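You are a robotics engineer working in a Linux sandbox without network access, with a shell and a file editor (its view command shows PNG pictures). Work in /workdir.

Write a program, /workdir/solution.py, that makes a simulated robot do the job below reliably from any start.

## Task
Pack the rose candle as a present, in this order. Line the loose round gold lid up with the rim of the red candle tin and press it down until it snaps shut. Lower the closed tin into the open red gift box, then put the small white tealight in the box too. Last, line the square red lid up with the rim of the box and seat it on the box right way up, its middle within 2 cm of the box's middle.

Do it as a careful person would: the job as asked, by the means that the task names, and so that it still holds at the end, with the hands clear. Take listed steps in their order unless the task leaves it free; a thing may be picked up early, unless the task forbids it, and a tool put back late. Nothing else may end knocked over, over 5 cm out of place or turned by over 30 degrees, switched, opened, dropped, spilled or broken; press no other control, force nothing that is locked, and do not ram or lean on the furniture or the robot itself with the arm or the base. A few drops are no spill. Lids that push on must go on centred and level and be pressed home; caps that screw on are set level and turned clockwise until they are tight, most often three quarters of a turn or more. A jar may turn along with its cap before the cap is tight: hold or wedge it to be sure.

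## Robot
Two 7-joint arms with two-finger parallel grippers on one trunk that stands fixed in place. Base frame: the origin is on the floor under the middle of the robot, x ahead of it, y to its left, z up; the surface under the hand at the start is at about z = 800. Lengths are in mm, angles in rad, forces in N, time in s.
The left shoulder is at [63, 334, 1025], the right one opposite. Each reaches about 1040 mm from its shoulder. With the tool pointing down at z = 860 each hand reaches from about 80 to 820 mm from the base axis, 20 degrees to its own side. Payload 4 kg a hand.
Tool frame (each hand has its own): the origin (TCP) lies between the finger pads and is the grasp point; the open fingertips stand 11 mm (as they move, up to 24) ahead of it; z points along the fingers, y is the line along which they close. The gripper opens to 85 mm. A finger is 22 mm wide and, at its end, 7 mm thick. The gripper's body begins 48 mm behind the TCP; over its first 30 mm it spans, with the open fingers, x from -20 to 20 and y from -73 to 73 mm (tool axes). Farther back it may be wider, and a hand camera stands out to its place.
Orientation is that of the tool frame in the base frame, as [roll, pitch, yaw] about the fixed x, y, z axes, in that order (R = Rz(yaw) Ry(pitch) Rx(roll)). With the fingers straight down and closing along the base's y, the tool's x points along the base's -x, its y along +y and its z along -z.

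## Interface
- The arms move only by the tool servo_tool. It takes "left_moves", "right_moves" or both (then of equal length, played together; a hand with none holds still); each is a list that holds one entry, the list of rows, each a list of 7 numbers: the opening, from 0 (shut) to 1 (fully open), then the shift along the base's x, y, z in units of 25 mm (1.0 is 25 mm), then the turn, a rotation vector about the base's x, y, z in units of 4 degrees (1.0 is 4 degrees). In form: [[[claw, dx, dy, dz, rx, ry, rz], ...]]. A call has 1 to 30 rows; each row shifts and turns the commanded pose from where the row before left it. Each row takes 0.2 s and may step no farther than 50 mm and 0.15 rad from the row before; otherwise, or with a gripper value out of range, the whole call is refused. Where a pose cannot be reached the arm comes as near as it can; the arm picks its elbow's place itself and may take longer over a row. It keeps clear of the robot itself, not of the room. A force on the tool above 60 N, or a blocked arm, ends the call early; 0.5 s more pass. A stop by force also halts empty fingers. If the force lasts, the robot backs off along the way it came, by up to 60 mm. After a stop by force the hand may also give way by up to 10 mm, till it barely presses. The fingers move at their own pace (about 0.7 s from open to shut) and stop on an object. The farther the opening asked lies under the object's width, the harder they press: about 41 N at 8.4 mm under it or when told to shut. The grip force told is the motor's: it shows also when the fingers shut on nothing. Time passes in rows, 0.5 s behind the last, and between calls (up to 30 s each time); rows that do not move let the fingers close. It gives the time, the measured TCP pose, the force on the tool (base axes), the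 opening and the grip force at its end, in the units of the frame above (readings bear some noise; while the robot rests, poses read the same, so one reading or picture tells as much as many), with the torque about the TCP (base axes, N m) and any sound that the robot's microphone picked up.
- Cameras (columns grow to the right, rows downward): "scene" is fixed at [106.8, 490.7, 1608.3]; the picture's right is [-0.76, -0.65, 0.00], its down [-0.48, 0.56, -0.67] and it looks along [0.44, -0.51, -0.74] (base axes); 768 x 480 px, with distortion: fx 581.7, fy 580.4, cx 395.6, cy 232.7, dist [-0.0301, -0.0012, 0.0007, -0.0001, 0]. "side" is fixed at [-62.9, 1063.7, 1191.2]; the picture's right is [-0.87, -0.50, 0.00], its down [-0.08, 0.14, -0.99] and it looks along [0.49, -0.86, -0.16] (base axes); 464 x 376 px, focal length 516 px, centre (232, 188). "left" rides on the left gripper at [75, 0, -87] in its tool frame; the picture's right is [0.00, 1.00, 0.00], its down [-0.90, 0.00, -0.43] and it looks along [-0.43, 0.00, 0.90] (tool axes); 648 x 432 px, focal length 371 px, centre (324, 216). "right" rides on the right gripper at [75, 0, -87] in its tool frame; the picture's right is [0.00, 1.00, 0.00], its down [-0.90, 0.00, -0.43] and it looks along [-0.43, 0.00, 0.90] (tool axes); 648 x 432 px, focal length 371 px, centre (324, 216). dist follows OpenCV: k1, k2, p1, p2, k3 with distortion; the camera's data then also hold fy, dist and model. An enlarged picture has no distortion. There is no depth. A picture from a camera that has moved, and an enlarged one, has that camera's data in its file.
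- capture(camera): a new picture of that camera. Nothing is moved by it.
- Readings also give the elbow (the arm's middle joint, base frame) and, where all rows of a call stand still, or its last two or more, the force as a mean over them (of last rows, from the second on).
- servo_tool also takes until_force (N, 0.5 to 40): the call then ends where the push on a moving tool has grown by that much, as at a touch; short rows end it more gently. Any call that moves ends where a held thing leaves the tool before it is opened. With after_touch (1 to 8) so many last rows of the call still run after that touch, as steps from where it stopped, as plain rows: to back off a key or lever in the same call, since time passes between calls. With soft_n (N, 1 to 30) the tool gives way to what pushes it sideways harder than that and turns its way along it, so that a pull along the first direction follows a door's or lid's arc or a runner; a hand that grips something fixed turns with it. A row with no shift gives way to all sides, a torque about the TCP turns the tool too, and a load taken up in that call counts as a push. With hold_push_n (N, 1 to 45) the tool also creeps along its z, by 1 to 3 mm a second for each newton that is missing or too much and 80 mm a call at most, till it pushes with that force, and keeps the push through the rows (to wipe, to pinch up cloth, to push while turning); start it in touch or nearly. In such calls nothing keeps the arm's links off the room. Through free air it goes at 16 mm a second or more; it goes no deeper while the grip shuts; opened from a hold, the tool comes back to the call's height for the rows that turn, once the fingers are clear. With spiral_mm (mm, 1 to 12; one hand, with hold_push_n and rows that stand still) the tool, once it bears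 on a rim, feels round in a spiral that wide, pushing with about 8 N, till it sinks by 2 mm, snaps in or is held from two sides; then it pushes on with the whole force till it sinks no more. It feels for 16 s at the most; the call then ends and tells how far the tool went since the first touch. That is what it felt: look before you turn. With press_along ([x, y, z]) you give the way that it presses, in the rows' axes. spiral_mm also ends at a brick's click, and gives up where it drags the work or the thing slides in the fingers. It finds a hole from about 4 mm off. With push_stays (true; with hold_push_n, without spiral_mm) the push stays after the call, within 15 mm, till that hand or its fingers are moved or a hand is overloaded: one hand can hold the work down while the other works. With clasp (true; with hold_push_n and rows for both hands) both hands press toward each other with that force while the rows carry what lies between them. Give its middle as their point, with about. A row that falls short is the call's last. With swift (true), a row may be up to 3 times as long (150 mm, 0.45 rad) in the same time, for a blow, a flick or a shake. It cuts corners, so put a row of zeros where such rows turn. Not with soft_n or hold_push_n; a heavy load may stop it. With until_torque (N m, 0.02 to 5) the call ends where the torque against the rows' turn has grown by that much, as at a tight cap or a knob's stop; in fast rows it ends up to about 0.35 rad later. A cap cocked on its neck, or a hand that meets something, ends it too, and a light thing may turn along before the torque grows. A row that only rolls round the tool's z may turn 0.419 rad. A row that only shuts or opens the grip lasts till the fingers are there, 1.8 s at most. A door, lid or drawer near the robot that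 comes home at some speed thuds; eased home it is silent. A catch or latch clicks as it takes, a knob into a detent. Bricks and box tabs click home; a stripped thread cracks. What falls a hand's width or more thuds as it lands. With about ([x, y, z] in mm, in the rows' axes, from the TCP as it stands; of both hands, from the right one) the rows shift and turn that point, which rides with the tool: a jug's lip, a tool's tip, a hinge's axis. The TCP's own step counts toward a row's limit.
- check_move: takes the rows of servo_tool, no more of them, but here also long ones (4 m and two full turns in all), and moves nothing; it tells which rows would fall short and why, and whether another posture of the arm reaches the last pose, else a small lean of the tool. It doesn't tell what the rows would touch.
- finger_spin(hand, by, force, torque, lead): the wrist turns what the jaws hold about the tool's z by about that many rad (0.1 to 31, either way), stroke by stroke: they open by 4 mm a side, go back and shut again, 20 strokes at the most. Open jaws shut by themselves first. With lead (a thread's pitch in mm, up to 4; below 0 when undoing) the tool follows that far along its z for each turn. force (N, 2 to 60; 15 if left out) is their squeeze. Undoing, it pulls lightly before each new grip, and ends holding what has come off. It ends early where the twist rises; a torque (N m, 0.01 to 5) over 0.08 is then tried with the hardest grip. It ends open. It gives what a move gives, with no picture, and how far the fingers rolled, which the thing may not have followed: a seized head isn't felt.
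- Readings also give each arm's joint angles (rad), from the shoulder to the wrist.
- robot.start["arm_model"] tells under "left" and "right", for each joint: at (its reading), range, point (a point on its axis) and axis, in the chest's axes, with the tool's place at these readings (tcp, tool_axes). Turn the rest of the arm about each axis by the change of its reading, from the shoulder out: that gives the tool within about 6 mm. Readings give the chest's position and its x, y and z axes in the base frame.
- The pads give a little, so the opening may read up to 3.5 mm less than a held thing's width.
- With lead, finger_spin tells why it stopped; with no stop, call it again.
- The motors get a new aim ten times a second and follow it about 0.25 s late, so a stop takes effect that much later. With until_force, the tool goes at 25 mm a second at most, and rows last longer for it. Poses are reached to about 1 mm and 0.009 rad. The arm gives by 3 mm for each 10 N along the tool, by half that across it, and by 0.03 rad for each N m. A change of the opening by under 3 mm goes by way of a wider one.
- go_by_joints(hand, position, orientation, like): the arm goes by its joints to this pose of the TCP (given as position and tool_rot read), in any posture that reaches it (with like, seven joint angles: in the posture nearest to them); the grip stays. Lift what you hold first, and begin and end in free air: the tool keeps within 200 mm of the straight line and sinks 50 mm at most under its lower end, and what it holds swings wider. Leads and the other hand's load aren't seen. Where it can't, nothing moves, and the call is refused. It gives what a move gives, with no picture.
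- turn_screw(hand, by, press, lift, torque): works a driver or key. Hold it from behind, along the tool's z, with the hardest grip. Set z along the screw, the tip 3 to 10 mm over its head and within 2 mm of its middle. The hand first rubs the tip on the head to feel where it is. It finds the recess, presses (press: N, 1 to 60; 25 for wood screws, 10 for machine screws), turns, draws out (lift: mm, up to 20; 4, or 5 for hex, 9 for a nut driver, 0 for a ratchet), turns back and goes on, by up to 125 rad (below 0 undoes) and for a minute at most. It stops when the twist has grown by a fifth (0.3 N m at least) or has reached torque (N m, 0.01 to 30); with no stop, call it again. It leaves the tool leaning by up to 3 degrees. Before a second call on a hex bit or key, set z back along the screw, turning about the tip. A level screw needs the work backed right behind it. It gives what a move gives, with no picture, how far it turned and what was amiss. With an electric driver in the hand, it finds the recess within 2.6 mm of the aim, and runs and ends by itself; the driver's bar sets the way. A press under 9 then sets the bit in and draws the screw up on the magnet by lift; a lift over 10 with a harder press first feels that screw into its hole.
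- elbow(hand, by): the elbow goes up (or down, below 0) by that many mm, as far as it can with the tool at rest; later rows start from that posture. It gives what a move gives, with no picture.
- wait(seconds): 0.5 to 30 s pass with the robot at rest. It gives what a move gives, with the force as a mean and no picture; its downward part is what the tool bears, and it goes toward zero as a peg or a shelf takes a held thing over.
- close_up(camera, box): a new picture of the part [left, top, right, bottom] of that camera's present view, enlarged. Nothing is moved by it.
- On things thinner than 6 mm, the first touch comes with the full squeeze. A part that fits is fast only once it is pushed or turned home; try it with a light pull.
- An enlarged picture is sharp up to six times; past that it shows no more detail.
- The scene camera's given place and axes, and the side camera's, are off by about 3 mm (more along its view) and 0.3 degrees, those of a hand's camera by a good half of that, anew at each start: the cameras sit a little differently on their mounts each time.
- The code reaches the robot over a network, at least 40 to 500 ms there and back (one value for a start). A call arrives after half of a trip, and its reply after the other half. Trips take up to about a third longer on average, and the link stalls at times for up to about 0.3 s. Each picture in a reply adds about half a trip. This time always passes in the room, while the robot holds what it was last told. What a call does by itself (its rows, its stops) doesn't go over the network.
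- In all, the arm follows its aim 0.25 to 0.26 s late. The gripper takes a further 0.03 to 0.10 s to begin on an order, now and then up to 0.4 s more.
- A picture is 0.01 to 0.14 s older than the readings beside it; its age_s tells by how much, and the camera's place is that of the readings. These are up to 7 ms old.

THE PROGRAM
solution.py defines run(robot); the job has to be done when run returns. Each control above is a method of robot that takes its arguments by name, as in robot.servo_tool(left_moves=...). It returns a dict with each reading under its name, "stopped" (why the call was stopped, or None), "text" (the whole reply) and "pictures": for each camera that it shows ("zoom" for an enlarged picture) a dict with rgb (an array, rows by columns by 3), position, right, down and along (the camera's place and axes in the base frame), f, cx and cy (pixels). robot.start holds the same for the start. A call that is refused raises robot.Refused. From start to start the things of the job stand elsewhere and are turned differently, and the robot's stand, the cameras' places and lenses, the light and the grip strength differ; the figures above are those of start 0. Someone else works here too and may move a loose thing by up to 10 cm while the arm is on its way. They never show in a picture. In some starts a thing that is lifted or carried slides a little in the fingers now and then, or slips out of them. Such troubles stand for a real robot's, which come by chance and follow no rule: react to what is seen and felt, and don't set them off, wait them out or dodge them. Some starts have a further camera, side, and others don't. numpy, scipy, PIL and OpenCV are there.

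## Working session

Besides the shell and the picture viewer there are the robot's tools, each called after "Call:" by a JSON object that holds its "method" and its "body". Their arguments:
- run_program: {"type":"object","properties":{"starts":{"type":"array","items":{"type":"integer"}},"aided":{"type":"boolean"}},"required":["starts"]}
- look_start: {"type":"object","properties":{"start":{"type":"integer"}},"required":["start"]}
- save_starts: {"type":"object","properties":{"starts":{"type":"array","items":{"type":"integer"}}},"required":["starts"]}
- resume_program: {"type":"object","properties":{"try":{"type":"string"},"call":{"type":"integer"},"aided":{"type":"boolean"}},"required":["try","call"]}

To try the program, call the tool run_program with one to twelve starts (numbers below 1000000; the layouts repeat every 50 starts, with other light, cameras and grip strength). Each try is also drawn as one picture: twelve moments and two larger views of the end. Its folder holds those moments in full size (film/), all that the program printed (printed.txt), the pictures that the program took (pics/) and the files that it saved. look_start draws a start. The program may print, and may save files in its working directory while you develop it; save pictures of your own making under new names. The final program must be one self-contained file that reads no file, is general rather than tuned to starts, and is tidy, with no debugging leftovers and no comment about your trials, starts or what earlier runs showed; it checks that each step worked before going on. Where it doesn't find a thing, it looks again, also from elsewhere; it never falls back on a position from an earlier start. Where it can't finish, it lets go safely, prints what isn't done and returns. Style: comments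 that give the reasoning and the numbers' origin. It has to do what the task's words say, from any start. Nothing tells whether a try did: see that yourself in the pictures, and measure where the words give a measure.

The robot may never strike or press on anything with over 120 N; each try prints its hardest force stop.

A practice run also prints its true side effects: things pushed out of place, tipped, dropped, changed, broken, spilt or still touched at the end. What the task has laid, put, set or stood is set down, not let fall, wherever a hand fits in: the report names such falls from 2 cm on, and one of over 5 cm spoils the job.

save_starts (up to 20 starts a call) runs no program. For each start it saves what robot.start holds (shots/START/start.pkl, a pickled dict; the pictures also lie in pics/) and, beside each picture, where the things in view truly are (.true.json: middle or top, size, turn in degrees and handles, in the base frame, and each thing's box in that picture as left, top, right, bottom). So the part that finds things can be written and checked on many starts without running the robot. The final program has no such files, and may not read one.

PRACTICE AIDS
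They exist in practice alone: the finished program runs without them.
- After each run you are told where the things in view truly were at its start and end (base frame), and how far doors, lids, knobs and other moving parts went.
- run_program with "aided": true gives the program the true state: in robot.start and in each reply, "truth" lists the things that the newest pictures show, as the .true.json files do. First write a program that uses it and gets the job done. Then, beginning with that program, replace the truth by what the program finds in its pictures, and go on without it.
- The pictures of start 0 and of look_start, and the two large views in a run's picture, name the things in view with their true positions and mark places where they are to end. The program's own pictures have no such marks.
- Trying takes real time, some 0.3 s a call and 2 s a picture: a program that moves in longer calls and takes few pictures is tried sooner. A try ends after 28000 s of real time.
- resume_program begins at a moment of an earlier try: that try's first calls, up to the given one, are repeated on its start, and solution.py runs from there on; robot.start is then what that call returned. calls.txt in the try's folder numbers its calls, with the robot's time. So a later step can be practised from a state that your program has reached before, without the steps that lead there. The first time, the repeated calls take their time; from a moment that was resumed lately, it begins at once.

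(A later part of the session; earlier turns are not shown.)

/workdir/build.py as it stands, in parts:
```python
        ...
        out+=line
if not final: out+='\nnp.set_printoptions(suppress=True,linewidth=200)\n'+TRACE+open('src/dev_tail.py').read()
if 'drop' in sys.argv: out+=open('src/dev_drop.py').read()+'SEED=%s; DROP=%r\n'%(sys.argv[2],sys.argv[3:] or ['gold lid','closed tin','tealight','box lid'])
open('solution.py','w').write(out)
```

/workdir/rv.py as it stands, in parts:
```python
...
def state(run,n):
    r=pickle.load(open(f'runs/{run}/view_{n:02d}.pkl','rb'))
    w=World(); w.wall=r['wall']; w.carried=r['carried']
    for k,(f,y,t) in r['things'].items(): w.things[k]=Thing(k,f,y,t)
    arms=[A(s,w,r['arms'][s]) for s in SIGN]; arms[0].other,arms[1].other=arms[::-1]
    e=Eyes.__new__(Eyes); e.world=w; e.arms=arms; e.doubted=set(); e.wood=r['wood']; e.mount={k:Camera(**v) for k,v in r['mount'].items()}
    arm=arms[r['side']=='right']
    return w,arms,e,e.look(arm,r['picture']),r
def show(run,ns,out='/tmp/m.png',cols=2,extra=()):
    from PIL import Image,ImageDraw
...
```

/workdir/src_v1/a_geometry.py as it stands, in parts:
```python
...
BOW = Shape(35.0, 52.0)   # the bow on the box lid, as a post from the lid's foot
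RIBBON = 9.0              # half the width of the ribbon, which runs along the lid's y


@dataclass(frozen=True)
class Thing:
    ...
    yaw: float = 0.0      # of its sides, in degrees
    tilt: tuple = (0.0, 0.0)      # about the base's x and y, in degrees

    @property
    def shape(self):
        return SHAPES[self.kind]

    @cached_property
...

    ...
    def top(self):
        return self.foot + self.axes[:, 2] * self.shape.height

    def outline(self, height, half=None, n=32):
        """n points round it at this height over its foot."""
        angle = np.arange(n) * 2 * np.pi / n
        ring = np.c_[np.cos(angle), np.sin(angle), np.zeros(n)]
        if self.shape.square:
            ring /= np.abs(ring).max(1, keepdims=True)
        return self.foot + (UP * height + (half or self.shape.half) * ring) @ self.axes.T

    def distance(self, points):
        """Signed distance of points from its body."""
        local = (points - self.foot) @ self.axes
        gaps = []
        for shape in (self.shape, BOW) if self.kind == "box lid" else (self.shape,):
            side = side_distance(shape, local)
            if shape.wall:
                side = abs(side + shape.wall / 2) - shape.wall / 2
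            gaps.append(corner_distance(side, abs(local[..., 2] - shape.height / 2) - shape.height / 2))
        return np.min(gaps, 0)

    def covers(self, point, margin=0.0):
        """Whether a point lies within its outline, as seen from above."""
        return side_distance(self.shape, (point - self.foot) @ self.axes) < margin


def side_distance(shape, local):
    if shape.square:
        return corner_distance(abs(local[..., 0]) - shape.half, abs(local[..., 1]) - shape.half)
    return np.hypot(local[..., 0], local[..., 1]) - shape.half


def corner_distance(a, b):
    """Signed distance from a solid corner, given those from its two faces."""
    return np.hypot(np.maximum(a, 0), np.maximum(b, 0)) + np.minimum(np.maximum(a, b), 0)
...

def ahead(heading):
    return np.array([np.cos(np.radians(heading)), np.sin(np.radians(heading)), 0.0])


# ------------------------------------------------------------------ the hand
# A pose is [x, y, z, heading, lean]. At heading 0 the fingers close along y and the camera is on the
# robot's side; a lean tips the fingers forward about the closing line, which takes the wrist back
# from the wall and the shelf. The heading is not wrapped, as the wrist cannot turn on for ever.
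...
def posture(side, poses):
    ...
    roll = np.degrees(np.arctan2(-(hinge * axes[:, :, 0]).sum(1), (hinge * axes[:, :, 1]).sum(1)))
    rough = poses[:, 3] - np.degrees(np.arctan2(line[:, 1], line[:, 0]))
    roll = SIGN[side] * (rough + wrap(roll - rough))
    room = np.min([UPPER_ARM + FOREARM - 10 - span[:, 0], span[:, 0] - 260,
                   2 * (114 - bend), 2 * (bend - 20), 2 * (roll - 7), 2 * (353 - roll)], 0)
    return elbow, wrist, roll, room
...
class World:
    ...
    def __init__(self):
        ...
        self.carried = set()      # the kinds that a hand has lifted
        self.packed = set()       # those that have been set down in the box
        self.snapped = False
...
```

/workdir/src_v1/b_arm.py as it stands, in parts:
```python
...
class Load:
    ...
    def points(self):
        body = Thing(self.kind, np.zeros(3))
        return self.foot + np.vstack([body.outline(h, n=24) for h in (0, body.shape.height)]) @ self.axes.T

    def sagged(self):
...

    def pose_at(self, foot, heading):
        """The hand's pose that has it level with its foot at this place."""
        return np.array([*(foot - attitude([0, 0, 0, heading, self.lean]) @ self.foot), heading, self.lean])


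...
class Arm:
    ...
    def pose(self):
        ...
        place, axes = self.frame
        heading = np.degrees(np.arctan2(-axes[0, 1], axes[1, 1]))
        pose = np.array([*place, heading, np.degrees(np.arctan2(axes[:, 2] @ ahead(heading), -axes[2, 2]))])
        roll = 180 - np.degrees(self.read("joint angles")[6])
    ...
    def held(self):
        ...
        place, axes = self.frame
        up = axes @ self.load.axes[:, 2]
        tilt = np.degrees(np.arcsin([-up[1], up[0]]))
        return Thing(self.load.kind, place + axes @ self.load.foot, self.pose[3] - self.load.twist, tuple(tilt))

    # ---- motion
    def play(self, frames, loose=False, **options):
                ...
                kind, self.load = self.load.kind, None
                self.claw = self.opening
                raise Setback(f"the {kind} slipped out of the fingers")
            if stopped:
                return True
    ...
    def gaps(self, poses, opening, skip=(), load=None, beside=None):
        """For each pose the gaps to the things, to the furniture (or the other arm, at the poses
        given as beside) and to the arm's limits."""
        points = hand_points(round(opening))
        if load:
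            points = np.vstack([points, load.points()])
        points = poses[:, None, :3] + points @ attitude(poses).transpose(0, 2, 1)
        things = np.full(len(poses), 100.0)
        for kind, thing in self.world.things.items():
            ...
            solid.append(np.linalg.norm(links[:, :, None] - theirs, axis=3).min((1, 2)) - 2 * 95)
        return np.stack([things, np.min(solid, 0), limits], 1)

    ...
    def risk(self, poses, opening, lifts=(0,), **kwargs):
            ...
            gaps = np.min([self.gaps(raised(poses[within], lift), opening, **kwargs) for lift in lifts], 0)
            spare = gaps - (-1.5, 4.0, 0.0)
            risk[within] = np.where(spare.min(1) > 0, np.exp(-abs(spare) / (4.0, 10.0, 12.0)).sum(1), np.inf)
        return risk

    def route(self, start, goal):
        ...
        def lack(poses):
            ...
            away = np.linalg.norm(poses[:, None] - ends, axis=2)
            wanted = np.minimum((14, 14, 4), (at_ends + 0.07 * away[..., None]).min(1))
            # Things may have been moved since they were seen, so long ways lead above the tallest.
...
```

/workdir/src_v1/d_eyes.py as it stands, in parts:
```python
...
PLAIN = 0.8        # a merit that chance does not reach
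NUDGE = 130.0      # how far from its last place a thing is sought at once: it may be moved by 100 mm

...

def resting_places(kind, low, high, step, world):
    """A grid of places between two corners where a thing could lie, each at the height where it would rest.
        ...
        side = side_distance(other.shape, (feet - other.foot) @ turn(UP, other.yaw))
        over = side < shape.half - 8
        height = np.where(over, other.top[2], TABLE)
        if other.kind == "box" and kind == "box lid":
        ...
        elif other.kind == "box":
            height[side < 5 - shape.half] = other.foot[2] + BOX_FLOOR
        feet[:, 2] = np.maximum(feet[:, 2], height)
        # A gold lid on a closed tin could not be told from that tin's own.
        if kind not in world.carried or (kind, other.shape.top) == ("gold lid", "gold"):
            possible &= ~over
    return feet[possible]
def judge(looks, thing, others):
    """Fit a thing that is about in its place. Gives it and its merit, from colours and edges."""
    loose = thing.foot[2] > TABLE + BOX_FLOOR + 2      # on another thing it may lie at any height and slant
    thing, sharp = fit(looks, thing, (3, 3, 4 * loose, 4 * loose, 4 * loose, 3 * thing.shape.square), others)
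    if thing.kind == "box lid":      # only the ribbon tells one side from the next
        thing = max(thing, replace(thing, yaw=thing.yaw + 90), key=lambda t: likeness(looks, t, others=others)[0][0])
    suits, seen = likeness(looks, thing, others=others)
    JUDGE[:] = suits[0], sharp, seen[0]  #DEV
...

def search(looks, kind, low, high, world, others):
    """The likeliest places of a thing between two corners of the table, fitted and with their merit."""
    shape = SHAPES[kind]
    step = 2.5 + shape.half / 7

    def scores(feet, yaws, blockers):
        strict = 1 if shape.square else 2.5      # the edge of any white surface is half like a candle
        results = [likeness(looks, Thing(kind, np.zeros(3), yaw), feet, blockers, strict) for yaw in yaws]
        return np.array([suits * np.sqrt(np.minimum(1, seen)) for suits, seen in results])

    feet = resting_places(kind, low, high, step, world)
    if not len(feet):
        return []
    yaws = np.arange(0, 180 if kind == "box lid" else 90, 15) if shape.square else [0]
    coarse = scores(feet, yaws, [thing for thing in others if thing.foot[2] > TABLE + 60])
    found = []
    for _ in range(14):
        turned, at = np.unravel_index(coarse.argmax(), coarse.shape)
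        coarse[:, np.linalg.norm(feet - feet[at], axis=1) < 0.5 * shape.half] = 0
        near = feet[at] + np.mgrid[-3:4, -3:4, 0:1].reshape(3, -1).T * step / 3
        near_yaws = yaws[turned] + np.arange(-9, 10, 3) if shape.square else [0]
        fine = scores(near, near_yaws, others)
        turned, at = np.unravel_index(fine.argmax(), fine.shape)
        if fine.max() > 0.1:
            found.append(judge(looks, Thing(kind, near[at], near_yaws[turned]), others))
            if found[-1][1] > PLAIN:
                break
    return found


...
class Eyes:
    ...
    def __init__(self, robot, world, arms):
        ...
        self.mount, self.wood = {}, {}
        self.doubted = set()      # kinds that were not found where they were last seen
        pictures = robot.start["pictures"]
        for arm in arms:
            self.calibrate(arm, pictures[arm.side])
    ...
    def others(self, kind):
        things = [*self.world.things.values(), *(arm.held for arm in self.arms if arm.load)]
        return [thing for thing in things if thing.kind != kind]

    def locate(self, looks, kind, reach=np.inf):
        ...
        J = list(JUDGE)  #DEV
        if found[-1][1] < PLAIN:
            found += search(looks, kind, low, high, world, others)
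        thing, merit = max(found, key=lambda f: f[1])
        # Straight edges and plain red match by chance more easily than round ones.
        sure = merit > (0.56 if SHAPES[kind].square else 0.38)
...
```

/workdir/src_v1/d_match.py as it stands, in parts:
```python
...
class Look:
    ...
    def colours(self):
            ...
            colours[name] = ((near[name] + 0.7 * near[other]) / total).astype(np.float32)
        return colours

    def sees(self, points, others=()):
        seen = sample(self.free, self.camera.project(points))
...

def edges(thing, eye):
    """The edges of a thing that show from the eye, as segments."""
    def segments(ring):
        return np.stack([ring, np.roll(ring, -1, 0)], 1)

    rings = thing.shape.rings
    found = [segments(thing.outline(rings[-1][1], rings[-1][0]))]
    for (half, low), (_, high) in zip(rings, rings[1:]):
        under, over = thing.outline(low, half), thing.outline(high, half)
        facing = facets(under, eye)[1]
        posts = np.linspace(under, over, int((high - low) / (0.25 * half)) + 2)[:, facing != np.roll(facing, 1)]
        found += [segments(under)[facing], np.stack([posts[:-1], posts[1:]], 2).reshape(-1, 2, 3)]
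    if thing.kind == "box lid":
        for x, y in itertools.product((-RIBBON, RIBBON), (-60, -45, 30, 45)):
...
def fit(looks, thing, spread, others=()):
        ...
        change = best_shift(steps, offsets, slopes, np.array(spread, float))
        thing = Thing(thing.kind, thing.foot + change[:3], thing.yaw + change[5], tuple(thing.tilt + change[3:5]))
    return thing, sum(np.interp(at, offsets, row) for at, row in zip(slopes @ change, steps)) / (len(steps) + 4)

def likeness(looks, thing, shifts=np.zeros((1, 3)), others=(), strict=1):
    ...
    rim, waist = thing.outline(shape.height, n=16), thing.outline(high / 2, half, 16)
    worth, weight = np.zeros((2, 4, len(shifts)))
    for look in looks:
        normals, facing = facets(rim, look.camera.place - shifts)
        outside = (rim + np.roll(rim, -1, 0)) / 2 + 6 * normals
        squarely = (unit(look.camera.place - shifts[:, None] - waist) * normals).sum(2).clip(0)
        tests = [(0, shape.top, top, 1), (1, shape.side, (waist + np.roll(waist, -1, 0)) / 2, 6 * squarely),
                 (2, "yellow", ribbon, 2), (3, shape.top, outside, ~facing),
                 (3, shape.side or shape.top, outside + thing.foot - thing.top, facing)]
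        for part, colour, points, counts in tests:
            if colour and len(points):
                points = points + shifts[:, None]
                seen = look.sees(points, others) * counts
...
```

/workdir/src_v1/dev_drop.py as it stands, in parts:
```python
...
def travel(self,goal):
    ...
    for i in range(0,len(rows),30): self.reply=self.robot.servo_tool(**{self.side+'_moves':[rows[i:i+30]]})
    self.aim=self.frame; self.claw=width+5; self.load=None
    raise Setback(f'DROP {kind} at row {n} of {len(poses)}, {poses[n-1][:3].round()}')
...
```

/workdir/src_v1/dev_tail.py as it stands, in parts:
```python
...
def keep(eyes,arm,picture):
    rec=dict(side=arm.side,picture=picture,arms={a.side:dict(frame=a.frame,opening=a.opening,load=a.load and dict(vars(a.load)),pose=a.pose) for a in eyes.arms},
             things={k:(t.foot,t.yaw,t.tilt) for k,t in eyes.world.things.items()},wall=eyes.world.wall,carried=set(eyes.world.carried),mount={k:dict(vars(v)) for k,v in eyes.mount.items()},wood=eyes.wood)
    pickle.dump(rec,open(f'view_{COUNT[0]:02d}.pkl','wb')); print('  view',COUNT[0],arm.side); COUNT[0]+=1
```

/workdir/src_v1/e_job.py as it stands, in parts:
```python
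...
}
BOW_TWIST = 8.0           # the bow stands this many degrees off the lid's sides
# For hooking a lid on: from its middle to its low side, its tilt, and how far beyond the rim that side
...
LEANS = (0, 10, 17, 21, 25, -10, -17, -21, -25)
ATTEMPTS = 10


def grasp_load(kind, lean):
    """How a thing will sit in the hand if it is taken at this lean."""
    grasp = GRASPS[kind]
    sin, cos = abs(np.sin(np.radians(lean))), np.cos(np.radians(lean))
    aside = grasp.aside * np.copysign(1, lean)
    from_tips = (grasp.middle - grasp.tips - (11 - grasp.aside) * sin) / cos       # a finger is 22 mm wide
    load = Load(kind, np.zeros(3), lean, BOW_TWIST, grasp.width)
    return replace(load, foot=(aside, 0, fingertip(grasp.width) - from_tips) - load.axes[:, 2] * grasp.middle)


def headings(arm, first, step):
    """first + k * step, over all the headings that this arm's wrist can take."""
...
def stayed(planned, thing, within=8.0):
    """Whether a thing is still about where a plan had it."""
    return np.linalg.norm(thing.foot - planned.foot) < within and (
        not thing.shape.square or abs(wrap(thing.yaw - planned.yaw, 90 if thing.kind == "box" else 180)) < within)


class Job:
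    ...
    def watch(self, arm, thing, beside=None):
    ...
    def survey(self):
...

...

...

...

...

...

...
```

```bash
cd /workdir && cat > /tmp/ed1.py <<'E'
import sys; sys.path.insert(0,'/workdir')
from sub import sub
sub('src/a_geometry.py',
('''    tilt: tuple = (0.0, 0.0)      # about the base's x and y, in degrees

    @property
    def shape(self):
        return SHAPES[self.kind]
''','''    tilt: tuple = (0.0, 0.0)      # a turn about the base's x and y that follows the yaw, in degrees

    @staticmethod
    def of(kind, foot, axes):
        up = axes[:, 2]
        tilt = np.degrees(np.arccos(np.clip(up[2], -1, 1))) * ahead(azimuth(up) + 90)
        return Thing(kind, foot, azimuth(axes[:, 0] @ turn(tilt, 1)), tuple(tilt[:2]))

    @staticmethod
    def lying(kind, heading=0.0, pitch=0.0):
        """One that is tipped back from this heading, and rests with its middle over the origin."""
        thing = Thing(kind, np.zeros(3), heading, tuple(pitch * ahead(heading - 90)[:2]))
        return thing.shifted(-np.array([*thing.middle[:2], thing.lowest]))

    @property
    def shape(self):
        return SHAPES[self.kind]
'''),
('''        return self.foot + self.axes[:, 2] * self.shape.height

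''','''        return self.foot + self.axes[:, 2] * self.shape.height

    @property
    def middle(self):
        return (self.foot + self.top) / 2

    @property
    def lowest(self):
        return self.rims()[:, 2].min()

    @property
    def slant(self):
        return np.hypot(*self.tilt)

    @property
    def bearing(self):
        """The heading that a grip has to go by: that of its sides, or of its slant."""
        return self.yaw if self.shape.square else azimuth(self.axes[:, 2]) * (ASLANT < self.slant < 180 - ASLANT)

    def pitch(self, heading):
        """How far it is tipped back from this heading."""
        return np.degrees(np.arctan2(-self.axes[:, 2] @ ahead(heading), self.axes[2, 2]))

    def shifted(self, by):
        return replace(self, foot=self.foot + by)

    def flipped(self):
        """In the same place, end over end."""
        return Thing.of(self.kind, self.top, self.axes * (1, -1, -1))

    def rims(self):
        return np.vstack([self.outline(height, n=24) for height in (0, self.shape.height)])

'''),
('''def ahead(heading):
    return np.array([np.cos(np.radians(heading)), np.sin(np.radians(heading)), 0.0])
''','''def ahead(heading):
    return np.array([np.cos(np.radians(heading)), np.sin(np.radians(heading)), 0.0])


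def azimuth(v):
    return np.degrees(np.arctan2(v[..., 1], v[..., 0]))
'''),
('''RIBBON = 9.0              # half the width of the ribbon, which runs along the lid's y
''','''RIBBON = 9.0              # half the width of the ribbon, which runs along the lid's y
ASLANT = 15.0             # beyond this slant a thing has fallen over; up to it, the pads set it straight
'''),
('''    rough = poses[:, 3] - np.degrees(np.arctan2(line[:, 1], line[:, 0]))
    roll = SIGN[side] * (rough + wrap(roll - rough))
    room = np.min([UPPER_ARM + FOREARM - 10 - span[:, 0], span[:, 0] - 260,
''','''    rough = poses[:, 3] - azimuth(line)
    swivel = wrap(roll - rough)       # how far the forearm is turned from where it bends the wrist down
    roll = SIGN[side] * (rough + swivel)
    room = np.min([UPPER_ARM + FOREARM - 10 - span[:, 0], span[:, 0] - 260, 2 * (110 - abs(swivel)),
'''),
('''        self.packed = set() ''','''        self.dropped = set()      # those that have slipped out of it and may lie any way up
        self.packed = set() '''),
)
sub('src/b_arm.py',
('''        body = Thing(self.kind, np.zeros(3))
        return self.foot + np.vstack([body.outline(h, n=24) for h in (0, body.shape.height)]) @ self.axes.T
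''','''        return Thing.of(self.kind, self.foot, self.axes).rims()
'''),
('''    def pose_at(self, foot, heading):
        """The hand's pose that has it level with its foot at this place."""
        return np.array([*(foot - attitude([0, 0, 0, heading, self.lean]) @ self.foot), heading, self.lean])
''','''    def pose_at(self, foot, heading, pitch=0.0):
        """The hand's pose that has it at this pitch with its foot at this place."""
        facing = heading, wrap(self.lean + pitch)
        return np.array([*(foot - attitude([0, 0, 0, *facing]) @ self.foot), *facing])
'''),
('''        heading = np.degrees(np.arctan2(-axes[0, 1], axes[1, 1]))
''','''        heading = azimuth(axes[:, 1]) - 90
'''),
('''        up = axes @ self.load.axes[:, 2]
        tilt = np.degrees(np.arcsin([-up[1], up[0]]))
        return Thing(self.load.kind, place + axes @ self.load.foot, self.pose[3] - self.load.twist, tuple(tilt))
''','''        return Thing.of(self.load.kind, place + axes @ self.load.foot, axes @ self.load.axes)
'''),
('''                self.claw = self.opening
''','''                self.claw = self.opening
                self.world.dropped.add(kind)
'''),
('''        given as beside) and to the arm's limits."""
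        points = hand_points(round(opening))
        if load:
            points = np.vstack([points, load.points()])
        points = poses[:, None, :3] + points @ attitude(poses).transpose(0, 2, 1)
''','''        given as beside), to the arm's limits and to the table."""
        skin = hand_points(round(opening))
        if load:
            skin = np.vstack([skin, load.points()])
        points = poses[:, None, :3] + skin @ attitude(poses).transpose(0, 2, 1)
        table = (points[..., 2] - TABLE - 6 * (skin[:, 2] < -45)).min(1)      # only the fingers are known closely
'''),
('''np.min(solid, 0), limits], 1)''','''np.min(solid, 0), limits, table], 1)'''),
('''            spare = gaps - (-1.5, 4.0, 0.0)
            risk[within] = np.where(spare.min(1) > 0, np.exp(-abs(spare) / (4.0, 10.0, 12.0)).sum(1), np.inf)
''','''            spare = gaps - (-1.5, 4.0, 0.0, -3.0)
            risk[within] = np.where(spare.min(1) > 0, np.exp(-abs(spare) / (4.0, 10.0, 12.0, 1.0)).sum(1), np.inf)
'''),
('''np.minimum((14, 14, 4), (at''','''np.minimum((14, 14, 4, 14), (at'''),
)
sub('src/d_match.py',
('''        return colours

''','''        # Only polished gold mirrors a lamp so brightly that the green nears its end as well.
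        glare = self.rgb[..., 1] > 205
        colours["gold"][glare], colours["white"][glare] = 1, 0
        return colours

'''),
('''def edges(thing, eye):
    """The edges of a thing that show from the eye, as segments."""
    def segments(ring):
        return np.stack([ring, np.roll(ring, -1, 0)], 1)

    rings = thing.shape.rings
    found = [segments(thing.outline(rings[-1][1], rings[-1][0]))]
    for (half, low), (_, high) in zip(rings, rings[1:]):
        under, over = thing.outline(low, half), thing.outline(high, half)
        facing = facets(under, eye)[1]
        posts = np.linspace(under, over, int((high - low) / (0.25 * half)) + 2)[:, facing != np.roll(facing, 1)]
        found += [segments(under)[facing], np.stack([posts[:-1], posts[1:]], 2).reshape(-1, 2, 3)]
''','''def end_views(thing, eye):
    """How squarely a thing's top and its underside face the eye or eyes, as cosines."""
    return unit(eye - thing.top) @ thing.axes[:, 2], unit(thing.foot - eye) @ thing.axes[:, 2]


def edges(thing, eye):
    """The edges of a thing that show from the eye, as segments."""
    rings, found = thing.shape.rings, []
    over, under = end_views(thing, eye)
    for i, (half, height) in enumerate(rings):
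        ring = thing.outline(height, half)
        facing = facets(ring, eye)[1]
        whole = (i == 0 and under > 0) or (i == len(rings) - 1 and over > 0)
        found.append(np.stack([ring, np.roll(ring, -1, 0)], 1)[facing | whole])
        for _, higher in rings[i + 1:i + 2]:
            posts = np.linspace(ring, thing.outline(higher, half), int((higher - height) / (0.25 * half)) + 2)
            posts = posts[:, facing != np.roll(facing, 1)]
            found.append(np.stack([posts[:-1], posts[1:]], 2).reshape(-1, 2, 3))
'''),
('''        thing = Thing(thing.kind, thing.foot + change[:3], thing.yaw + change[5], tuple(thing.tilt + change[3:5]))
''','''        thing = Thing.of(thing.kind, thing.foot + change[:3], turn(change[3:], 1) @ thing.axes)
'''),
('''        normals, facing = facets(rim, look.camera.place - shifts)
        outside = (rim + np.roll(rim, -1, 0)) / 2 + 6 * normals
        squarely = (unit(look.camera.place - shifts[:, None] - waist) * normals).sum(2).clip(0)
        tests = [(0, shape.top, top, 1), (1, shape.side, (waist + np.roll(waist, -1, 0)) / 2, 6 * squarely),
                 (2, "yellow", ribbon, 2), (3, shape.top, outside, ~facing),
                 (3, shape.side or shape.top, outside + thing.foot - thing.top, facing)]
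        for part, colour, points, counts in tests:
            if colour and len(points):
''','''        eyes = look.camera.place - shifts
        normals, facing = facets(rim, eyes)
        over, under = ((3 * view[:, None]).clip(0, 1) for view in end_views(thing, eyes))
        outside = (rim + np.roll(rim, -1, 0)) / 2 + 6 * normals
        beyond = thing.axes[:, 2] * 5 * (thing.slant > ASLANT)      # from the side, outside is past its ends
        squarely = (unit(eyes[:, None] - waist) * normals).sum(2).clip(0)
        tests = [(0, shape.top, top, over), (0, shape.top, top - length, under),
                 (1, shape.side, (waist + np.roll(waist, -1, 0)) / 2, 6 * squarely), (2, "yellow", ribbon, 2),
                 (3, shape.top, outside + beyond, facing != (over > 0)),
                 (3, shape.side or shape.top, outside - length - beyond, facing != (under > 0))]
        for part, colour, points, counts in tests:
            if colour and len(points) and np.any(counts):
'''),
('''    worth, weight = np.zeros((2, 4, len(shifts)))
''','''    length = thing.top - thing.foot
    worth, weight = np.zeros((2, 4, len(shifts)))
'''),
)
sub('src/d_eyes.py',
('''        # A gold lid on a closed tin could not be told from that tin's own.
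        if kind not in world.carried or (kind, other.shape.top) == ("gold lid", "gold"):
''','''        # A gold lid on a closed tin, or a tealight on white wax, could not be told from that tin's own top.
        if kind not in world.carried or (other.shape.top == shape.top and other.kind != "box"):
'''),
('''    loose = thing.foot[2] > TABLE + BOX_FLOOR + 2      # on another thing it may lie at any height and slant
    thing, sharp = fit(looks, thing, (3, 3, 4 * loose, 4 * loose, 4 * loose, 3 * thing.shape.square), others)
    if thing.kind == "box lid":      # only the ribbon tells one side from the next
        thing = max(thing, replace(thing, yaw=thing.yaw + 90), key=lambda t: likeness(looks, t, others=others)[0][0])
''','''    # On or against another thing it may lie at any height and slant.
    tipped, askew = ASLANT < thing.slant < 180 - ASLANT, abs(wrap(thing.slant, 90)) > 1
    height = 4 * (askew or thing.lowest > TABLE + BOX_FLOOR + 2)
    slant = 10 if tipped and askew else height
    thing, sharp = fit(looks, thing, (3, 3, height, slant, slant, 8 if tipped else 3 * thing.shape.square), others)
    if thing.kind == "box lid":      # only the ribbon tells one side from the next
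        thing = max(thing, replace(thing, yaw=thing.yaw + 90), key=lambda t: likeness(looks, t, others=others)[0][0])
'''),
('''def search(looks, kind, low, high, world, others):
    """The likeliest places of a thing between two corners of the table, fitted and with their merit."""
    shape = SHAPES[kind]
    step = 2.5 + shape.half / 7

    def scores(feet, yaws, blockers):
        strict = 1 if shape.square else 2.5      # the edge of any white surface is half like a candle
        results = [likeness(looks, Thing(kind, np.zeros(3), yaw), feet, blockers, strict) for yaw in yaws]
        return np.array([suits * np.sqrt(np.minimum(1, seen)) for suits, seen in results])

    feet = resting_places(kind, low, high, step, world)
    if not len(feet):
        return []
    yaws = np.arange(0, 180 if kind == "box lid" else 90, 15) if shape.square else [0]
    coarse = scores(feet, yaws, [thing for thing in others if thing.foot[2] > TABLE + 60])
    found = []
    for _ in range(14):
        turned, at = np.unravel_index(coarse.argmax(), coarse.shape)
        coarse[:, np.linalg.norm(feet - feet[at], axis=1) < 0.5 * shape.half] = 0
        near = feet[at] + np.mgrid[-3:4, -3:4, 0:1].reshape(3, -1).T * step / 3
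        near_yaws = yaws[turned] + np.arange(-9, 10, 3) if shape.square else [0]
        fine = scores(near, near_yaws, others)
        turned, at = np.unravel_index(fine.argmax(), fine.shape)
        if fine.max() > 0.1:
            found.append(judge(looks, Thing(kind, near[at], near_yaws[turned]), others))
            if found[-1][1] > PLAIN:
                break
    return found
''','''def search(looks, kind, pitches, low, high, world, others):
    """The likeliest places between two corners of the table for a thing at one of these pitches, fitted
    and with their merit."""
    shape = SHAPES[kind]
    step = 2.5 + shape.half / 7

    def scores(places, ways, blockers):
        strict = 1 if shape.square else 2.5      # the edge of any white surface is half like a candle
        results = [likeness(looks, Thing.lying(kind, *way), places, blockers, strict) for way in ways]
        return np.array([suits * np.sqrt(np.minimum(1, seen)) for suits, seen in results])

    places = resting_places(kind, pitches != [0], low, high, step, world)
    if not len(places):
        return []
    yaws = range(0, 180 if kind == "box lid" else 90, 15) if shape.square else [0]
    ways = [(heading, pitch) for pitch in pitches for heading in (range(0, 360, 30) if pitch % 180 else yaws)]
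    coarse = scores(places, ways, [thing for thing in others if thing.foot[2] > TABLE + 60])
    found = []
    for _ in range(14):
        way, at = np.unravel_index(coarse.argmax(), coarse.shape)
        heading, pitch = ways[way]
        coarse[:, np.linalg.norm(places - places[at], axis=1) < 0.5 * shape.half] = 0
        near = places[at] + np.mgrid[-3:4, -3:4, 0:1].reshape(3, -1).T * step / 3
        turns = range(-15, 16, 5) if pitch % 180 else range(-9, 10, 3) if shape.square else [0]
        fine = scores(near, [(heading + by, pitch) for by in turns], others)
        way, at = np.unravel_index(fine.argmax(), fine.shape)
        if fine.max() > 0.1:
            found.append(judge(looks, Thing.lying(kind, heading + turns[way], pitch).shifted(near[at]), others))
            if found[-1][1] > PLAIN:
                break
    return found
'''),
('''def resting_places(kind, low, high, step, world):''','''def resting_places(kind, fallen, low, high, step, world):'''),
('''        over = side < shape.half - 8
''','''        over = side < (0 if fallen else shape.half - 8)
'''),
('''            height[side < 5 - shape.half] = other.foot[2] + BOX_FLOOR
''','''            height[side < (-5 if fallen else 5 - shape.half)] = other.foot[2] + BOX_FLOOR
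'''),
('''        if found[-1][1] < PLAIN:
            found += search(looks, kind, low, high, world, others)
        thing, merit = max(found, key=lambda f: f[1])
''','''        for pitches in [[0], FALLS[kind]] if kind in world.dropped else [[0]]:
            if max(merit for _, merit in found) < PLAIN:
                found += search(looks, kind, pitches, low, high, world, others)
        thing, merit = max(found, key=lambda f: f[1])
        if thing and kind == "closed tin" and kind in world.dropped:      # its two ends differ only by the lid's edge
            thing, merit = max((thing, merit), judge(looks, thing.flipped(), others), key=lambda f: f[1])
        elif thing and old and kind == "gold lid" and thing.axes[:, 2] @ old.axes[:, 2] < 0:
            thing = thing.flipped()      # which way up it lies is felt, not seen
        self.guesses[kind] = thing
'''),
('''        self.doubted = set()      # kinds that were not found where they were last seen
''','''        self.doubted = set()      # kinds that were not found where they were last seen
        self.guesses = {}         # the best match for each, however poor
'''),
('''        return [thing for thing in things if thing.kind != kind]
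''','''        return [thing for thing in things if thing.kind != kind and thing.slant < 45]
'''),
('''NUDGE = 130.0 ''','''FALLS = {"gold lid": [25, 50, 75], "closed tin": [90, 180], "tealight": [90], "box lid": [20, 35, 50]}     # as pitches
NUDGE = 130.0 '''),
)
sub('src/e_job.py',
('''BOW_TWIST = 8.0 ''','''TURNING_GRASPS = {        # what has fallen over is taken by its middle, so that either end may go down
    "gold lid": Grasp(70.0, 0.6, 5.5, 15.0, 7.5),
    "closed tin": Grasp(68.0, 10.0, 24.5, 15.0),
    "tealight": Grasp(38.0, 1.5, 8.5, 18.0, 6.0),
}
BOW_TWIST = 8.0 '''),
('''ATTEMPTS = 10
''','''STEEPEST = 55             # at a steeper lean the hand's body touches the table
ATTEMPTS = 10
'''),
('''def grasp_load(kind, lean):
    """How a thing will sit in the hand if it is taken at this lean."""
    grasp = GRASPS[kind]
    sin, cos = abs(np.sin(np.radians(lean))), np.cos(np.radians(lean))
    aside = grasp.aside * np.copysign(1, lean)
    from_tips = (grasp.middle - grasp.tips - (11 - grasp.aside) * sin) / cos       # a finger is 22 mm wide
    load = Load(kind, np.zeros(3), lean, BOW_TWIST, grasp.width)
''','''def grasp_load(kind, grasp, lean):
    """How a thing will sit in the hand if it is to be level at this lean."""
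    on_end = np.radians(np.clip(wrap(lean, 180), -STEEPEST, STEEPEST))
    sin, cos = abs(np.sin(on_end)), np.cos(on_end)
    aside = grasp.aside * np.copysign(1, on_end)
    from_tips = (grasp.middle - grasp.tips - (11 - grasp.aside) * sin) / cos       # a finger is 22 mm wide
    load = Load(kind, np.zeros(3), lean, BOW_TWIST * SHAPES[kind].square, grasp.width)
'''),
('''def headings(arm''','''def loads(thing):
    """The ways in which a thing may be held."""
    if thing.slant < ASLANT:
        return [grasp_load(thing.kind, GRASPS[thing.kind], lean) for lean in LEANS]
    if thing.shape.square:
        return [grasp_load(thing.kind, GRASPS[thing.kind], lean) for lean in range(-45, 46, 10)]
    return [grasp_load(thing.kind, TURNING_GRASPS[thing.kind], lean) for lean in range(-175, 180, 10)]


def headings(arm'''),
('''    return np.linalg.norm(thing.foot - planned.foot) < within and (
        not thing.shape.square or abs(wrap(thing.yaw - planned.yaw, 90 if thing.kind == "box" else 180)) < within)
''','''    return (np.linalg.norm(thing.foot - planned.foot) < within and abs(thing.slant - planned.slant) < ASLANT
            and abs(wrap(thing.bearing - planned.bearing, 90 if thing.kind == "box" else 180)) < within)
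'''),
('''for d in (300, 380, 460, 560)''','''for d in (230, 300, 380, 460, 560)'''),
('''from 300 mm or more''','''from 230 mm or more'''),
('''        for _ in range(4):
            missing = self.eyes.take_stock(self.looks)
            if not missing or not world.things:
                return
            spot = self.least_seen()
''','''        for where in self.best_guess, self.least_seen, self.box_floor, self.best_guess, self.least_seen:
            missing = self.eyes.take_stock(self.looks)
            if not missing or not world.things:
                return
            spot = where(missing[0]) or self.least_seen(missing[0])
'''),
('''    def least_seen(self):
        """The place where a tealight, the smallest thing, would have been seen worst."""
''','''    def best_guess(self, kind):
        return self.eyes.guesses.get(kind)

    def box_floor(self, kind):
        if kind in self.world.dropped and "box" in self.world.things:
            return Thing("gold lid", self.world["box"].foot)

    def least_seen(self, kind):
        """The place where a tealight, the smallest thing, would have been seen worst."""
'''),
('''        return self.world["box"].covers(self.world[kind].foot, -10)''','''        return self.world["box"].covers(self.world[kind].middle, -10)'''),
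('''        first, step = (thing.yaw + BOW_TWIST, 180) if thing.shape.square else (self.world["box"].yaw + 45, 10)
        poses = np.array([load.pose_at(thing.foot, h) for h in headings(arm, first, step)])
        return poses, np.maximum(arm.risk(poses, self.open_for(load.kind), (0, 25, 70), skip=[load.kind]),
                                 arm.risk(poses, load.width, skip=[load.kind]))
''','''        first, step = (thing.bearing + load.twist, 180) if thing.bearing else (self.world["box"].yaw + 45, 10)
        poses = np.array([load.pose_at(thing.foot, h, thing.pitch(h)) for h in headings(arm, first, step)])
        # The line on which the fingers close is always level, so it has to be level in the thing too.
        poses = poses[(abs(poses[:, 4]) <= STEEPEST)
                      & (abs(attitude(poses)[:, :, 1] @ thing.axes[:, 2]) < np.sin(np.radians(ASLANT)))]
        return poses, np.maximum(arm.risk(poses, self.open_for(load.kind), (0, 25, 70), skip=[load.kind]),
                                 arm.risk(poses, load.width, skip=[load.kind]))
'''),
('''        """Poses in which a load ends where the job wants it, and how tight each is."""
''','''        """Poses in which a load ends where the job wants it, and how tight each is."""
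        if not arm.load and self.world[load.kind].slant > 4:
            raise NoRoom(f"the {load.kind} lies aslant")
'''),
('''        """Poses that stand a load on bare wood, best near at hand and in reach of both arms."""
        things = [t for t in self.world.things.values() if t.kind != load.kind]
        size = SHAPES[load.kind].half * (1.42 if SHAPES[load.kind].square else 1)
''','''        """Poses that stand a load on bare wood, best near at hand and in reach of both arms.

        The hand cannot lean far enough to turn a thing from upside down to upright in one go; that is
        laid on its side, where there is room to take it anew from the opposite lean.
        """
        pitch = min((p for p in (0, 90, -90, 180) if abs(wrap(load.lean + p)) <= STEEPEST), key=abs)
        things = [t for t in self.world.things.values() if t.kind != load.kind]
        size = np.hypot(*Thing.lying(load.kind, 0, pitch).rims()[:, :2].T).max()
'''),
('''        poses = np.array([load.pose_at(feet[i], h) for i in best for h in turns]).reshape(-1, 5)
        risk = arm.risk(poses, load.width + GRASPS[load.kind].play, (0, 40), skip=[load.kind])
''','''        at_origin = np.array([load.pose_at(Thing.lying(load.kind, h, pitch).foot, h, pitch) for h in turns])
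        poses = (at_origin + np.pad(feet[best], ((0, 0), (0, 2)))[:, None]).reshape(-1, 5)
        opening = load.width + GRASPS[load.kind].play
        risk = arm.risk(poses, opening, (0, 40), skip=[load.kind]) + abs(pitch) / 30
        if abs(pitch) == 90:
            risk += arm.risk(poses * (1, 1, 1, 1, -1), opening, (0, 70), skip=[load.kind]).clip(0, 2.5)
'''),
('''        for arm, lean in itertools.product(self.arms, LEANS):
            load = grasp_load(kind, lean)
''','''        for arm, load in itertools.product(self.arms, loads(self.world[kind])):
'''),
('''+ abs(picks[:, 3:4] - arm.pose[3]) / 3000 + (lean / 55) ** 2''','''+ abs(picks[:, 3:4] - arm.pose[3]) / 3000 + (picks[:, 4:] ** 2 + places[:, 4] ** 2) / 6000'''),
('''        grasp = GRASPS[kind]
        for _ in range(5):
            arm, load, pick, place''','''        for _ in range(5):
            arm, load, pick, place'''),
('''                return load.pose_at(thing.foot, pick[3] + wrap(thing.yaw - planned.yaw, 180) * thing.shape.square)
''','''                heading = pick[3] + wrap(thing.bearing - planned.bearing, 180)
                return load.pose_at(thing.foot, heading, thing.pitch(heading))
'''),
('''            tallest = BOW.height if kind == "box lid" else planned.shape.height
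            arm.travel(raised(pose_for(self.world[kind]), tallest - grasp.tips + 14))
''','''            tallest = planned.rims()[:, 2].max() + (BOW.height - planned.shape.height) * (kind == "box lid")
            tips = pick[2] + (hand_points(round(load.width)) @ attitude(pick)[2]).min()
            arm.travel(raised(pose_for(self.world[kind]), tallest + 14 - tips))
'''),
('''        """Open by this much, rise, and note the thing as standing there, on this height if it is known."""
        thing = replace(arm.held, tilt=(0.0, 0.0))
        self.world.move(replace(thing, foot=np.array([*thing.foot[:2], floor or thing.foot[2]])))
''','''        """Open by this much, rise, and note the thing as settled there, on this height if it is known."""
        thing = replace(arm.held, tilt=tuple(unit(np.array(arm.held.tilt)) * 90 * round(arm.held.slant / 90)))
        self.world.move(thing.shifted(UP * (floor - thing.lowest)) if floor else thing)
'''),
('''        One that lies aslant, or that no single grip brings to its place, is first stood on a free
        part of the table.
        """
        if np.hypot(*self.world[kind].tilt) < 4:
            with suppress(NoRoom):
                return self.take(kind, self.places)
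        self.set_aside(self.take(kind, self.spots)[0])
        return self.take(kind, self.places)
''','''        One that has fallen over, or that no single grip brings to its place, is first stood on a free
        part of the table.
        """
        world = self.world
        for _ in range(5):
            if kind == "gold lid" and kind in world.dropped and world[kind].slant < ASLANT:
                # It looks much the same either way up, but its hollow is 10 mm deep.
                arm = self.approach(kind, self.picks)[0]
                if self.feel_top(arm, kind) < -5:
                    world.move(world[kind].flipped())
                arm.shift(UP * 30)
            with suppress(NoRoom):
                taken = self.take(kind, self.places)
                world.dropped.discard(kind)
                return taken
            self.set_aside(self.take(kind, self.spots)[0])
        raise Setback(f"no grip brings the {kind} to its place")

    def feel_top(self, arm, kind):
        """Touch the middle of a thing's top with shut fingers; gives how much higher than thought it is."""
        top, pose = self.world[kind].top, arm.pose
        corner = np.array([11 * np.sign(round(pose[4] / 5)), 0, fingertip(0)])      # the lowest of the tips
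        over = np.array([*(top + UP * 15 - attitude(pose) @ corner), *pose[3:]])
        arm.shift(UP * max(over[2] - pose[2], 0))
        arm.grip(0)
        arm.travel(over)
        arm.trim()
        arm.touch(30)
        proud = (arm.frame[0] + arm.frame[1] @ corner - top)[2]
        print('  press: proud', round(proud, 1))  #DEV
        return proud
'''),
('''        top, pose = self.world["closed tin"].top, arm.pose
        corner = np.array([11 * np.sign(round(pose[4] / 5)), 0, fingertip(0)])      # the lowest of the tips
        over = np.array([*(top + UP * 15 - attitude(pose) @ corner), *pose[3:]])
        arm.shift(UP * max(over[2] - pose[2], 0))
        arm.grip(0)
        arm.travel(over)
        for force in (40, 45):
            arm.trim()
            met = arm.touch(35)
            proud = (arm.frame[0] + arm.frame[1] @ corner - top)[2]
            print('  press: proud', round(proud, 1))  #DEV
            # A lid that lies level on the rim stands 1 to 2 mm proud; one that is askew, 4 mm or more.
            if not met or abs(proud) > 3.5:
                break
''','''        for force in (40, 45):
            # A lid that lies level on the rim stands 1 to 2 mm proud; one that is askew, 4 mm or more.
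            if abs(self.feel_top(arm, "closed tin")) > 3.5:
                break
'''),
('''            if not self.in_box(kind):      # where it has fallen in, it may lie out of the hand's reach
                raise
''','''            # Where it has fallen in, it may lie out of the hand's reach.
            if not self.in_box(kind) or (kind == "closed tin" and self.world[kind].slant > ASLANT):
                raise
'''),
('''np.hypot(*lid.tilt) > 6''','''lid.slant > 6'''),
)
sub('src/dev_drop.py',("self.claw=width+5; self.load=None","self.claw=width+5; self.load=None; self.world.dropped.add(kind)"))
E
python3 /tmp/ed1.py && python3 build.py && python3 -c "import solution" && cat t_rank.py
```

```text
from rv import *
import glob,time,builtins,d_eyes
from truth import truth
d_eyes.print=lambda *a:0
NM={'tin':'rose tin candle','box':'gift box','tealight':'tealight','box lid':'box lid','white tin':'vanilla tin candle','green tin':'sage tin candle','gold lid':'tin lid'}
def one(d):
    run=d[5:]; s=int(run.split('start')[1]); T=truth(s)
    looks=[state(run,n)[3] for n in (2,3,4,5)]; w=World(); w.wall=800+T['off'][0]
    out=[]; t0=time.time()
    for k in [k for k in SHAPES if k in NM]:
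        true=np.array([*T[NM[k]]['centre'][:2],800.]) if NM[k] in T else None
        f=search(looks,k,np.array([w.wall-DEPTH,-550]),np.array([w.wall,750]),w,list(w.things.values()))
        if true is None: true=max(f,key=lambda x:x[1])[0].foot
        ok=[(i,m) for i,(t,m) in enumerate(f) if np.linalg.norm(t.foot-true)<6]; bad=max([m for t,m in f if np.linalg.norm(t.foot-true)>=12],default=0)
        out.append(f'{k[:5]} '+('#%d %.2f'%max(ok,key=lambda x:x[1]) if ok else 'MISS')+'/%.2f'%bad)
        w.things[k]=Thing(k,true,T[NM[k]]['yaw'] if NM[k] in T else max(f,key=lambda x:x[1])[0].yaw)
    return f'{s:3d} '+' '.join(out)+' %.0fs'%(time.time()-t0)
if __name__=='__main__':
    from multiprocessing import Pool
    for r in Pool(2).imap(one,sum([sorted(glob.glob(f'runs/{p}_start*')) for p in sys.argv[1:]],[])): print(r,flush=True)
```

```bash
cd /workdir && export OMP_NUM_THREADS=1 && cat > /tmp/ed2.py <<'E'
import sys; sys.path.insert(0,'/workdir')
from sub import sub
sub('src/a_geometry.py',
('''    @property
    def bearing(self):''','''    @property
    def tipped(self):
        """Whether it stands on neither end."""
        return ASLANT < self.slant < 180 - ASLANT

    @property
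    def bearing(self):'''),
('''azimuth(self.axes[:, 2]) * (ASLANT < self.slant < 180 - ASLANT)''','''azimuth(self.axes[:, 2]) * self.tipped'''))
sub('src/b_arm.py',('- 6 * (skin','- 12 * (skin'))
sub('src/d_eyes.py',('''    tipped, askew = ASLANT < thing.slant < 180 - ASLANT, abs(wrap(thing.slant, 90)) > 1
''','''    askew = abs(wrap(thing.slant, 90)) > 1
'''),('10 if tipped and askew','10 if thing.tipped and askew'),
('''    thing, sharp = fit(looks, thing, (3, 3, height, slant, slant, 8 if tipped else 3 * thing.shape.square), others)
''','''    yaw = 8 if thing.tipped else 3 * thing.shape.square
    thing, sharp = fit(looks, thing, (3, 3, height, slant, slant, yaw), others)
'''))
sub('src/e_job.py',('''        first, step = (thing.bearing + load.twist, 180) if thing.bearing else (self.world["box"].yaw + 45, 10)
''','''        free = not (thing.shape.square or thing.tipped)
        first, step = (self.world["box"].yaw + 45, 10) if free else (thing.bearing + load.twist, 180)
'''))
sub('t_rank.py',("search(looks,k,np","search(looks,k,[0],np"))
sub('rv.py',("e.doubted=set();","e.doubted=set(); e.guesses={};"),("w.carried=r['carried']","w.carried=r['carried']; w.dropped=r.get('dropped',set())"))
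sub('src/dev_tail.py',("carried=set(eyes.world.carried)","carried=set(eyes.world.carried),dropped=set(eyes.world.dropped)"))
E
python3 /tmp/ed2.py && cat > t_fall.py <<'E'
"""t_fall.py RUN kind views... : search with the thing taken as dropped"""
from rv import *
import time,d_eyes
def go(run,kind,ns,out='/tmp/m.png',keep_old=False,crop=True):
    from PIL import Image,ImageDraw
    S=[state(run,n) for n in ns]; w,arms,e,_,_=S[-1]; looks=[s[3] for s in S]
    w.dropped={kind}; w.carried=w.carried|{kind}
    if not keep_old: w.things.pop(kind,None)
    t0=time.time(); d_eyes.print=lambda *a:0
    allf=[]; s0=d_eyes.search
    def s1(*a): f=s0(*a); allf.extend(f); return f
    d_eyes.search=s1; ok=e.locate(looks,kind,130 if keep_old else np.inf); d_eyes.search=s0
    t=e.guesses[kind]
    allf.sort(key=lambda f:-f[1])
    print(run,kind,ns,'sure' if ok else 'NOT', t and (t.middle.round(1),round(t.slant),round(azimuth(t.axes[:,2])),'low %.1f'%t.lowest,'m %.2f'%judge(looks,t,e.others(kind))[1],np.array(JUDGE).round(2).tolist()),'%.0fs'%(time.time()-t0))
    print('    ',' | '.join('%s s%d %.2f'%(f.middle.round(),f.slant,m) for f,m in allf[:4]))
    ims=[]
    for s in S:
        look=s[3]; im=Image.fromarray(s[4]['picture']['rgb'])
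        if t is None: continue
        c=look.camera.project(t.middle); r=look.camera.f*2.2*t.shape.half/np.linalg.norm(t.middle-look.camera.place)
        if not (0<c[0]<648 and 0<c[1]<432): continue
        box=(c[0]-r,c[1]-r,c[0]+r,c[1]+r); im=im.transform((216,216),Image.EXTENT,[v+.5 for v in box],Image.BICUBIC); d=ImageDraw.Draw(im)
        for sg in edges(t,look.camera.place):
            p=(look.camera.project(sg)-box[:2])*216/(2*r); d.point([tuple(q) for q in p]+[tuple(p.mean(0))],fill=(0,255,0))
        ims.append(im)
    return ims
def sheet(rows,out='/tmp/m.png'):
    from PIL import Image
    W=Image.new('RGB',(216*max(1,max(len(r) for r in rows)),216*len(rows)))
    for j,r in enumerate(rows):
        for i,im in enumerate(r): W.paste(im,(216*i,216*j))
    W.save(out)
def _go(a): return go(*a)
def many(jobs):
    from multiprocessing import Pool
    sheet(Pool(2).map(_go,jobs,1))
if __name__=='__main__': sheet([go(sys.argv[1],sys.argv[2],[int(a) for a in sys.argv[3:]])])
E
grep -n "view\|Setback" runs/021_start55/trace.txt | sed -n 38,56p | tr '\n' ' '; grep -n "view\|Setback" runs/021_start54/trace.txt | sed -n 17,28p | tr '\n' ' '; grep -n "view\|Setback" runs/015_start8/trace.txt | sed -n 22,40p | tr '\n' ' '
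```

```text
226:  view 34 right 229:  view 35 right 241:  view 36 left 252:  view 37 left 263:  view 38 left 274:  view 39 left 284:Setback: the closed tin has not been found. 288:  view 40 left 291:  view 41 left 295:  view 42 right 298:  view 43 right 311:  view 44 left 322:  view 45 left 333:  view 46 left 344:  view 47 left 354:Setback: the closed tin has not been found. 358:  view 48 left 361:  view 49 left 366:  view 50 right 108:  view 15 left 112:  view 16 left 117:Setback: the gold lid slipped out of the fingers. 123:  view 17 left 126:  view 18 left 130:  view 19 right 133:  view 20 right 147:  view 21 right 160:  view 22 left 174:  view 23 left 179:  view 24 left 184:  view 25 left 138:  view 20 right 150:  view 21 left 154:  view 22 left 163:  view 23 left 174:  view 24 left 176:  view 25 left 183:  view 26 right 187:  view 27 right 197:  view 28 left 198:  view 29 right 201:Setback: the box is not where it was. 204:Setback: the box lid slipped out of the fingers. 212:  view 30 left 215:  view 31 left 219:  view 32 right 222:  view 33 right 233:  view 34 left 243:  view 35 right 253:  view 36 right 
```

```bash
cd /workdir && export OMP_NUM_THREADS=1 && cat > /tmp/t1.py <<'E'
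import sys; sys.path.insert(0,'/workdir')
from t_fall import *
many([('021_start50','gold lid',[8,9,10,11]),('021_start54','gold lid',[17,18,19,20]),('021_start52','closed tin',[18,19,20,21]),('021_start53','closed tin',[18,19,20,21]),
('021_start55','closed tin',[32,33,34,35]),('015_start8','box lid',[30,31,32,33]),('021_start51','tealight',[54,55,56,57])])
E
python3 /tmp/t1.py
```

```text
021_start54 gold lid [17, 18, 19, 20] sure (array([681.7,  63. , 831.5]), 53, -75, 'low 800.3', 'm 0.69', [0.73, 0.34, 2.62]) 55s
     [682.  63. 831.] s52 0.69 | [682.  63. 832.] s52 0.68 | [682.  63. 831.] s53 0.61 | [691.  77. 806.] s0 0.37
021_start52 closed tin [18, 19, 20, 21] sure (array([ 519.1, -256.7,  848. ]), 115, 180, 'low 806.0', 'm 0.48', [0.51, 0.3, 3.44]) 41s
     [ 510. -256.  852.] s74 0.46 | [ 516. -256.  847.] s107 0.45 | [693. -14. 835.] s90 0.44 | [ 500. -317.  856.] s86 0.43
015_start8 box lid [30, 31, 32, 33] NOT (array([682.1, 196.3, 841.1]), 37, 180, 'low 771.0', 'm 0.19', [0.36, 0.19, 3.69]) 55s
     [682. 196. 841.] s37 0.19 | [726. 202. 853.] s57 0.14 | [671. 121. 837.] s29 0.13 | [659. 190. 854.] s7 0.11
021_start50 gold lid [8, 9, 10, 11] sure (array([525.3, 264.8, 831.5]), 61, 65, 'low 798.3', 'm 0.72', [0.7, 0.36, 1.25]) 55s
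     [525. 265. 831.] s61 0.70 | [526. 265. 829.] s60 0.58 | [528. 265. 830.] s63 0.50 | [599.  78. 835.] s96 0.34
021_start53 closed tin [18, 19, 20, 21] sure (array([585.7, 118. , 824.5]), 180, -180, 'low 800.0', 'm 0.77', [0.86, 0.35, 6.03]) 40s
     [586. 118. 824.] s180 0.77 | [585. 117. 824.] s180 0.76 | [584. 118. 824.] s0 0.52 | [585. 117. 824.] s0 0.48
021_start55 closed tin [32, 33, 34, 35] sure (array([705.4, 122.2, 838. ]), 90, -97, 'low 803.0', 'm 0.59', [0.84, 0.29, 5.38]) 43s
     [705. 122. 838.] s90 0.59 | [705. 122. 838.] s90 0.52 | [705. 121. 838.] s90 0.51 | [703. 121. 838.] s89 0.41
021_start51 tealight [54, 55, 56, 57] NOT (array([579.4, 569.8, 819. ]), 90, 174, 'low 800.0', 'm 0.32', [0.69, 0.22, 1.0]) 46s
     [579. 570. 819.] s90 0.32 | [585. 534. 819.] s90 0.28 | [585. 534. 819.] s90 0.26 | [583. 570. 819.] s90 0.26
```

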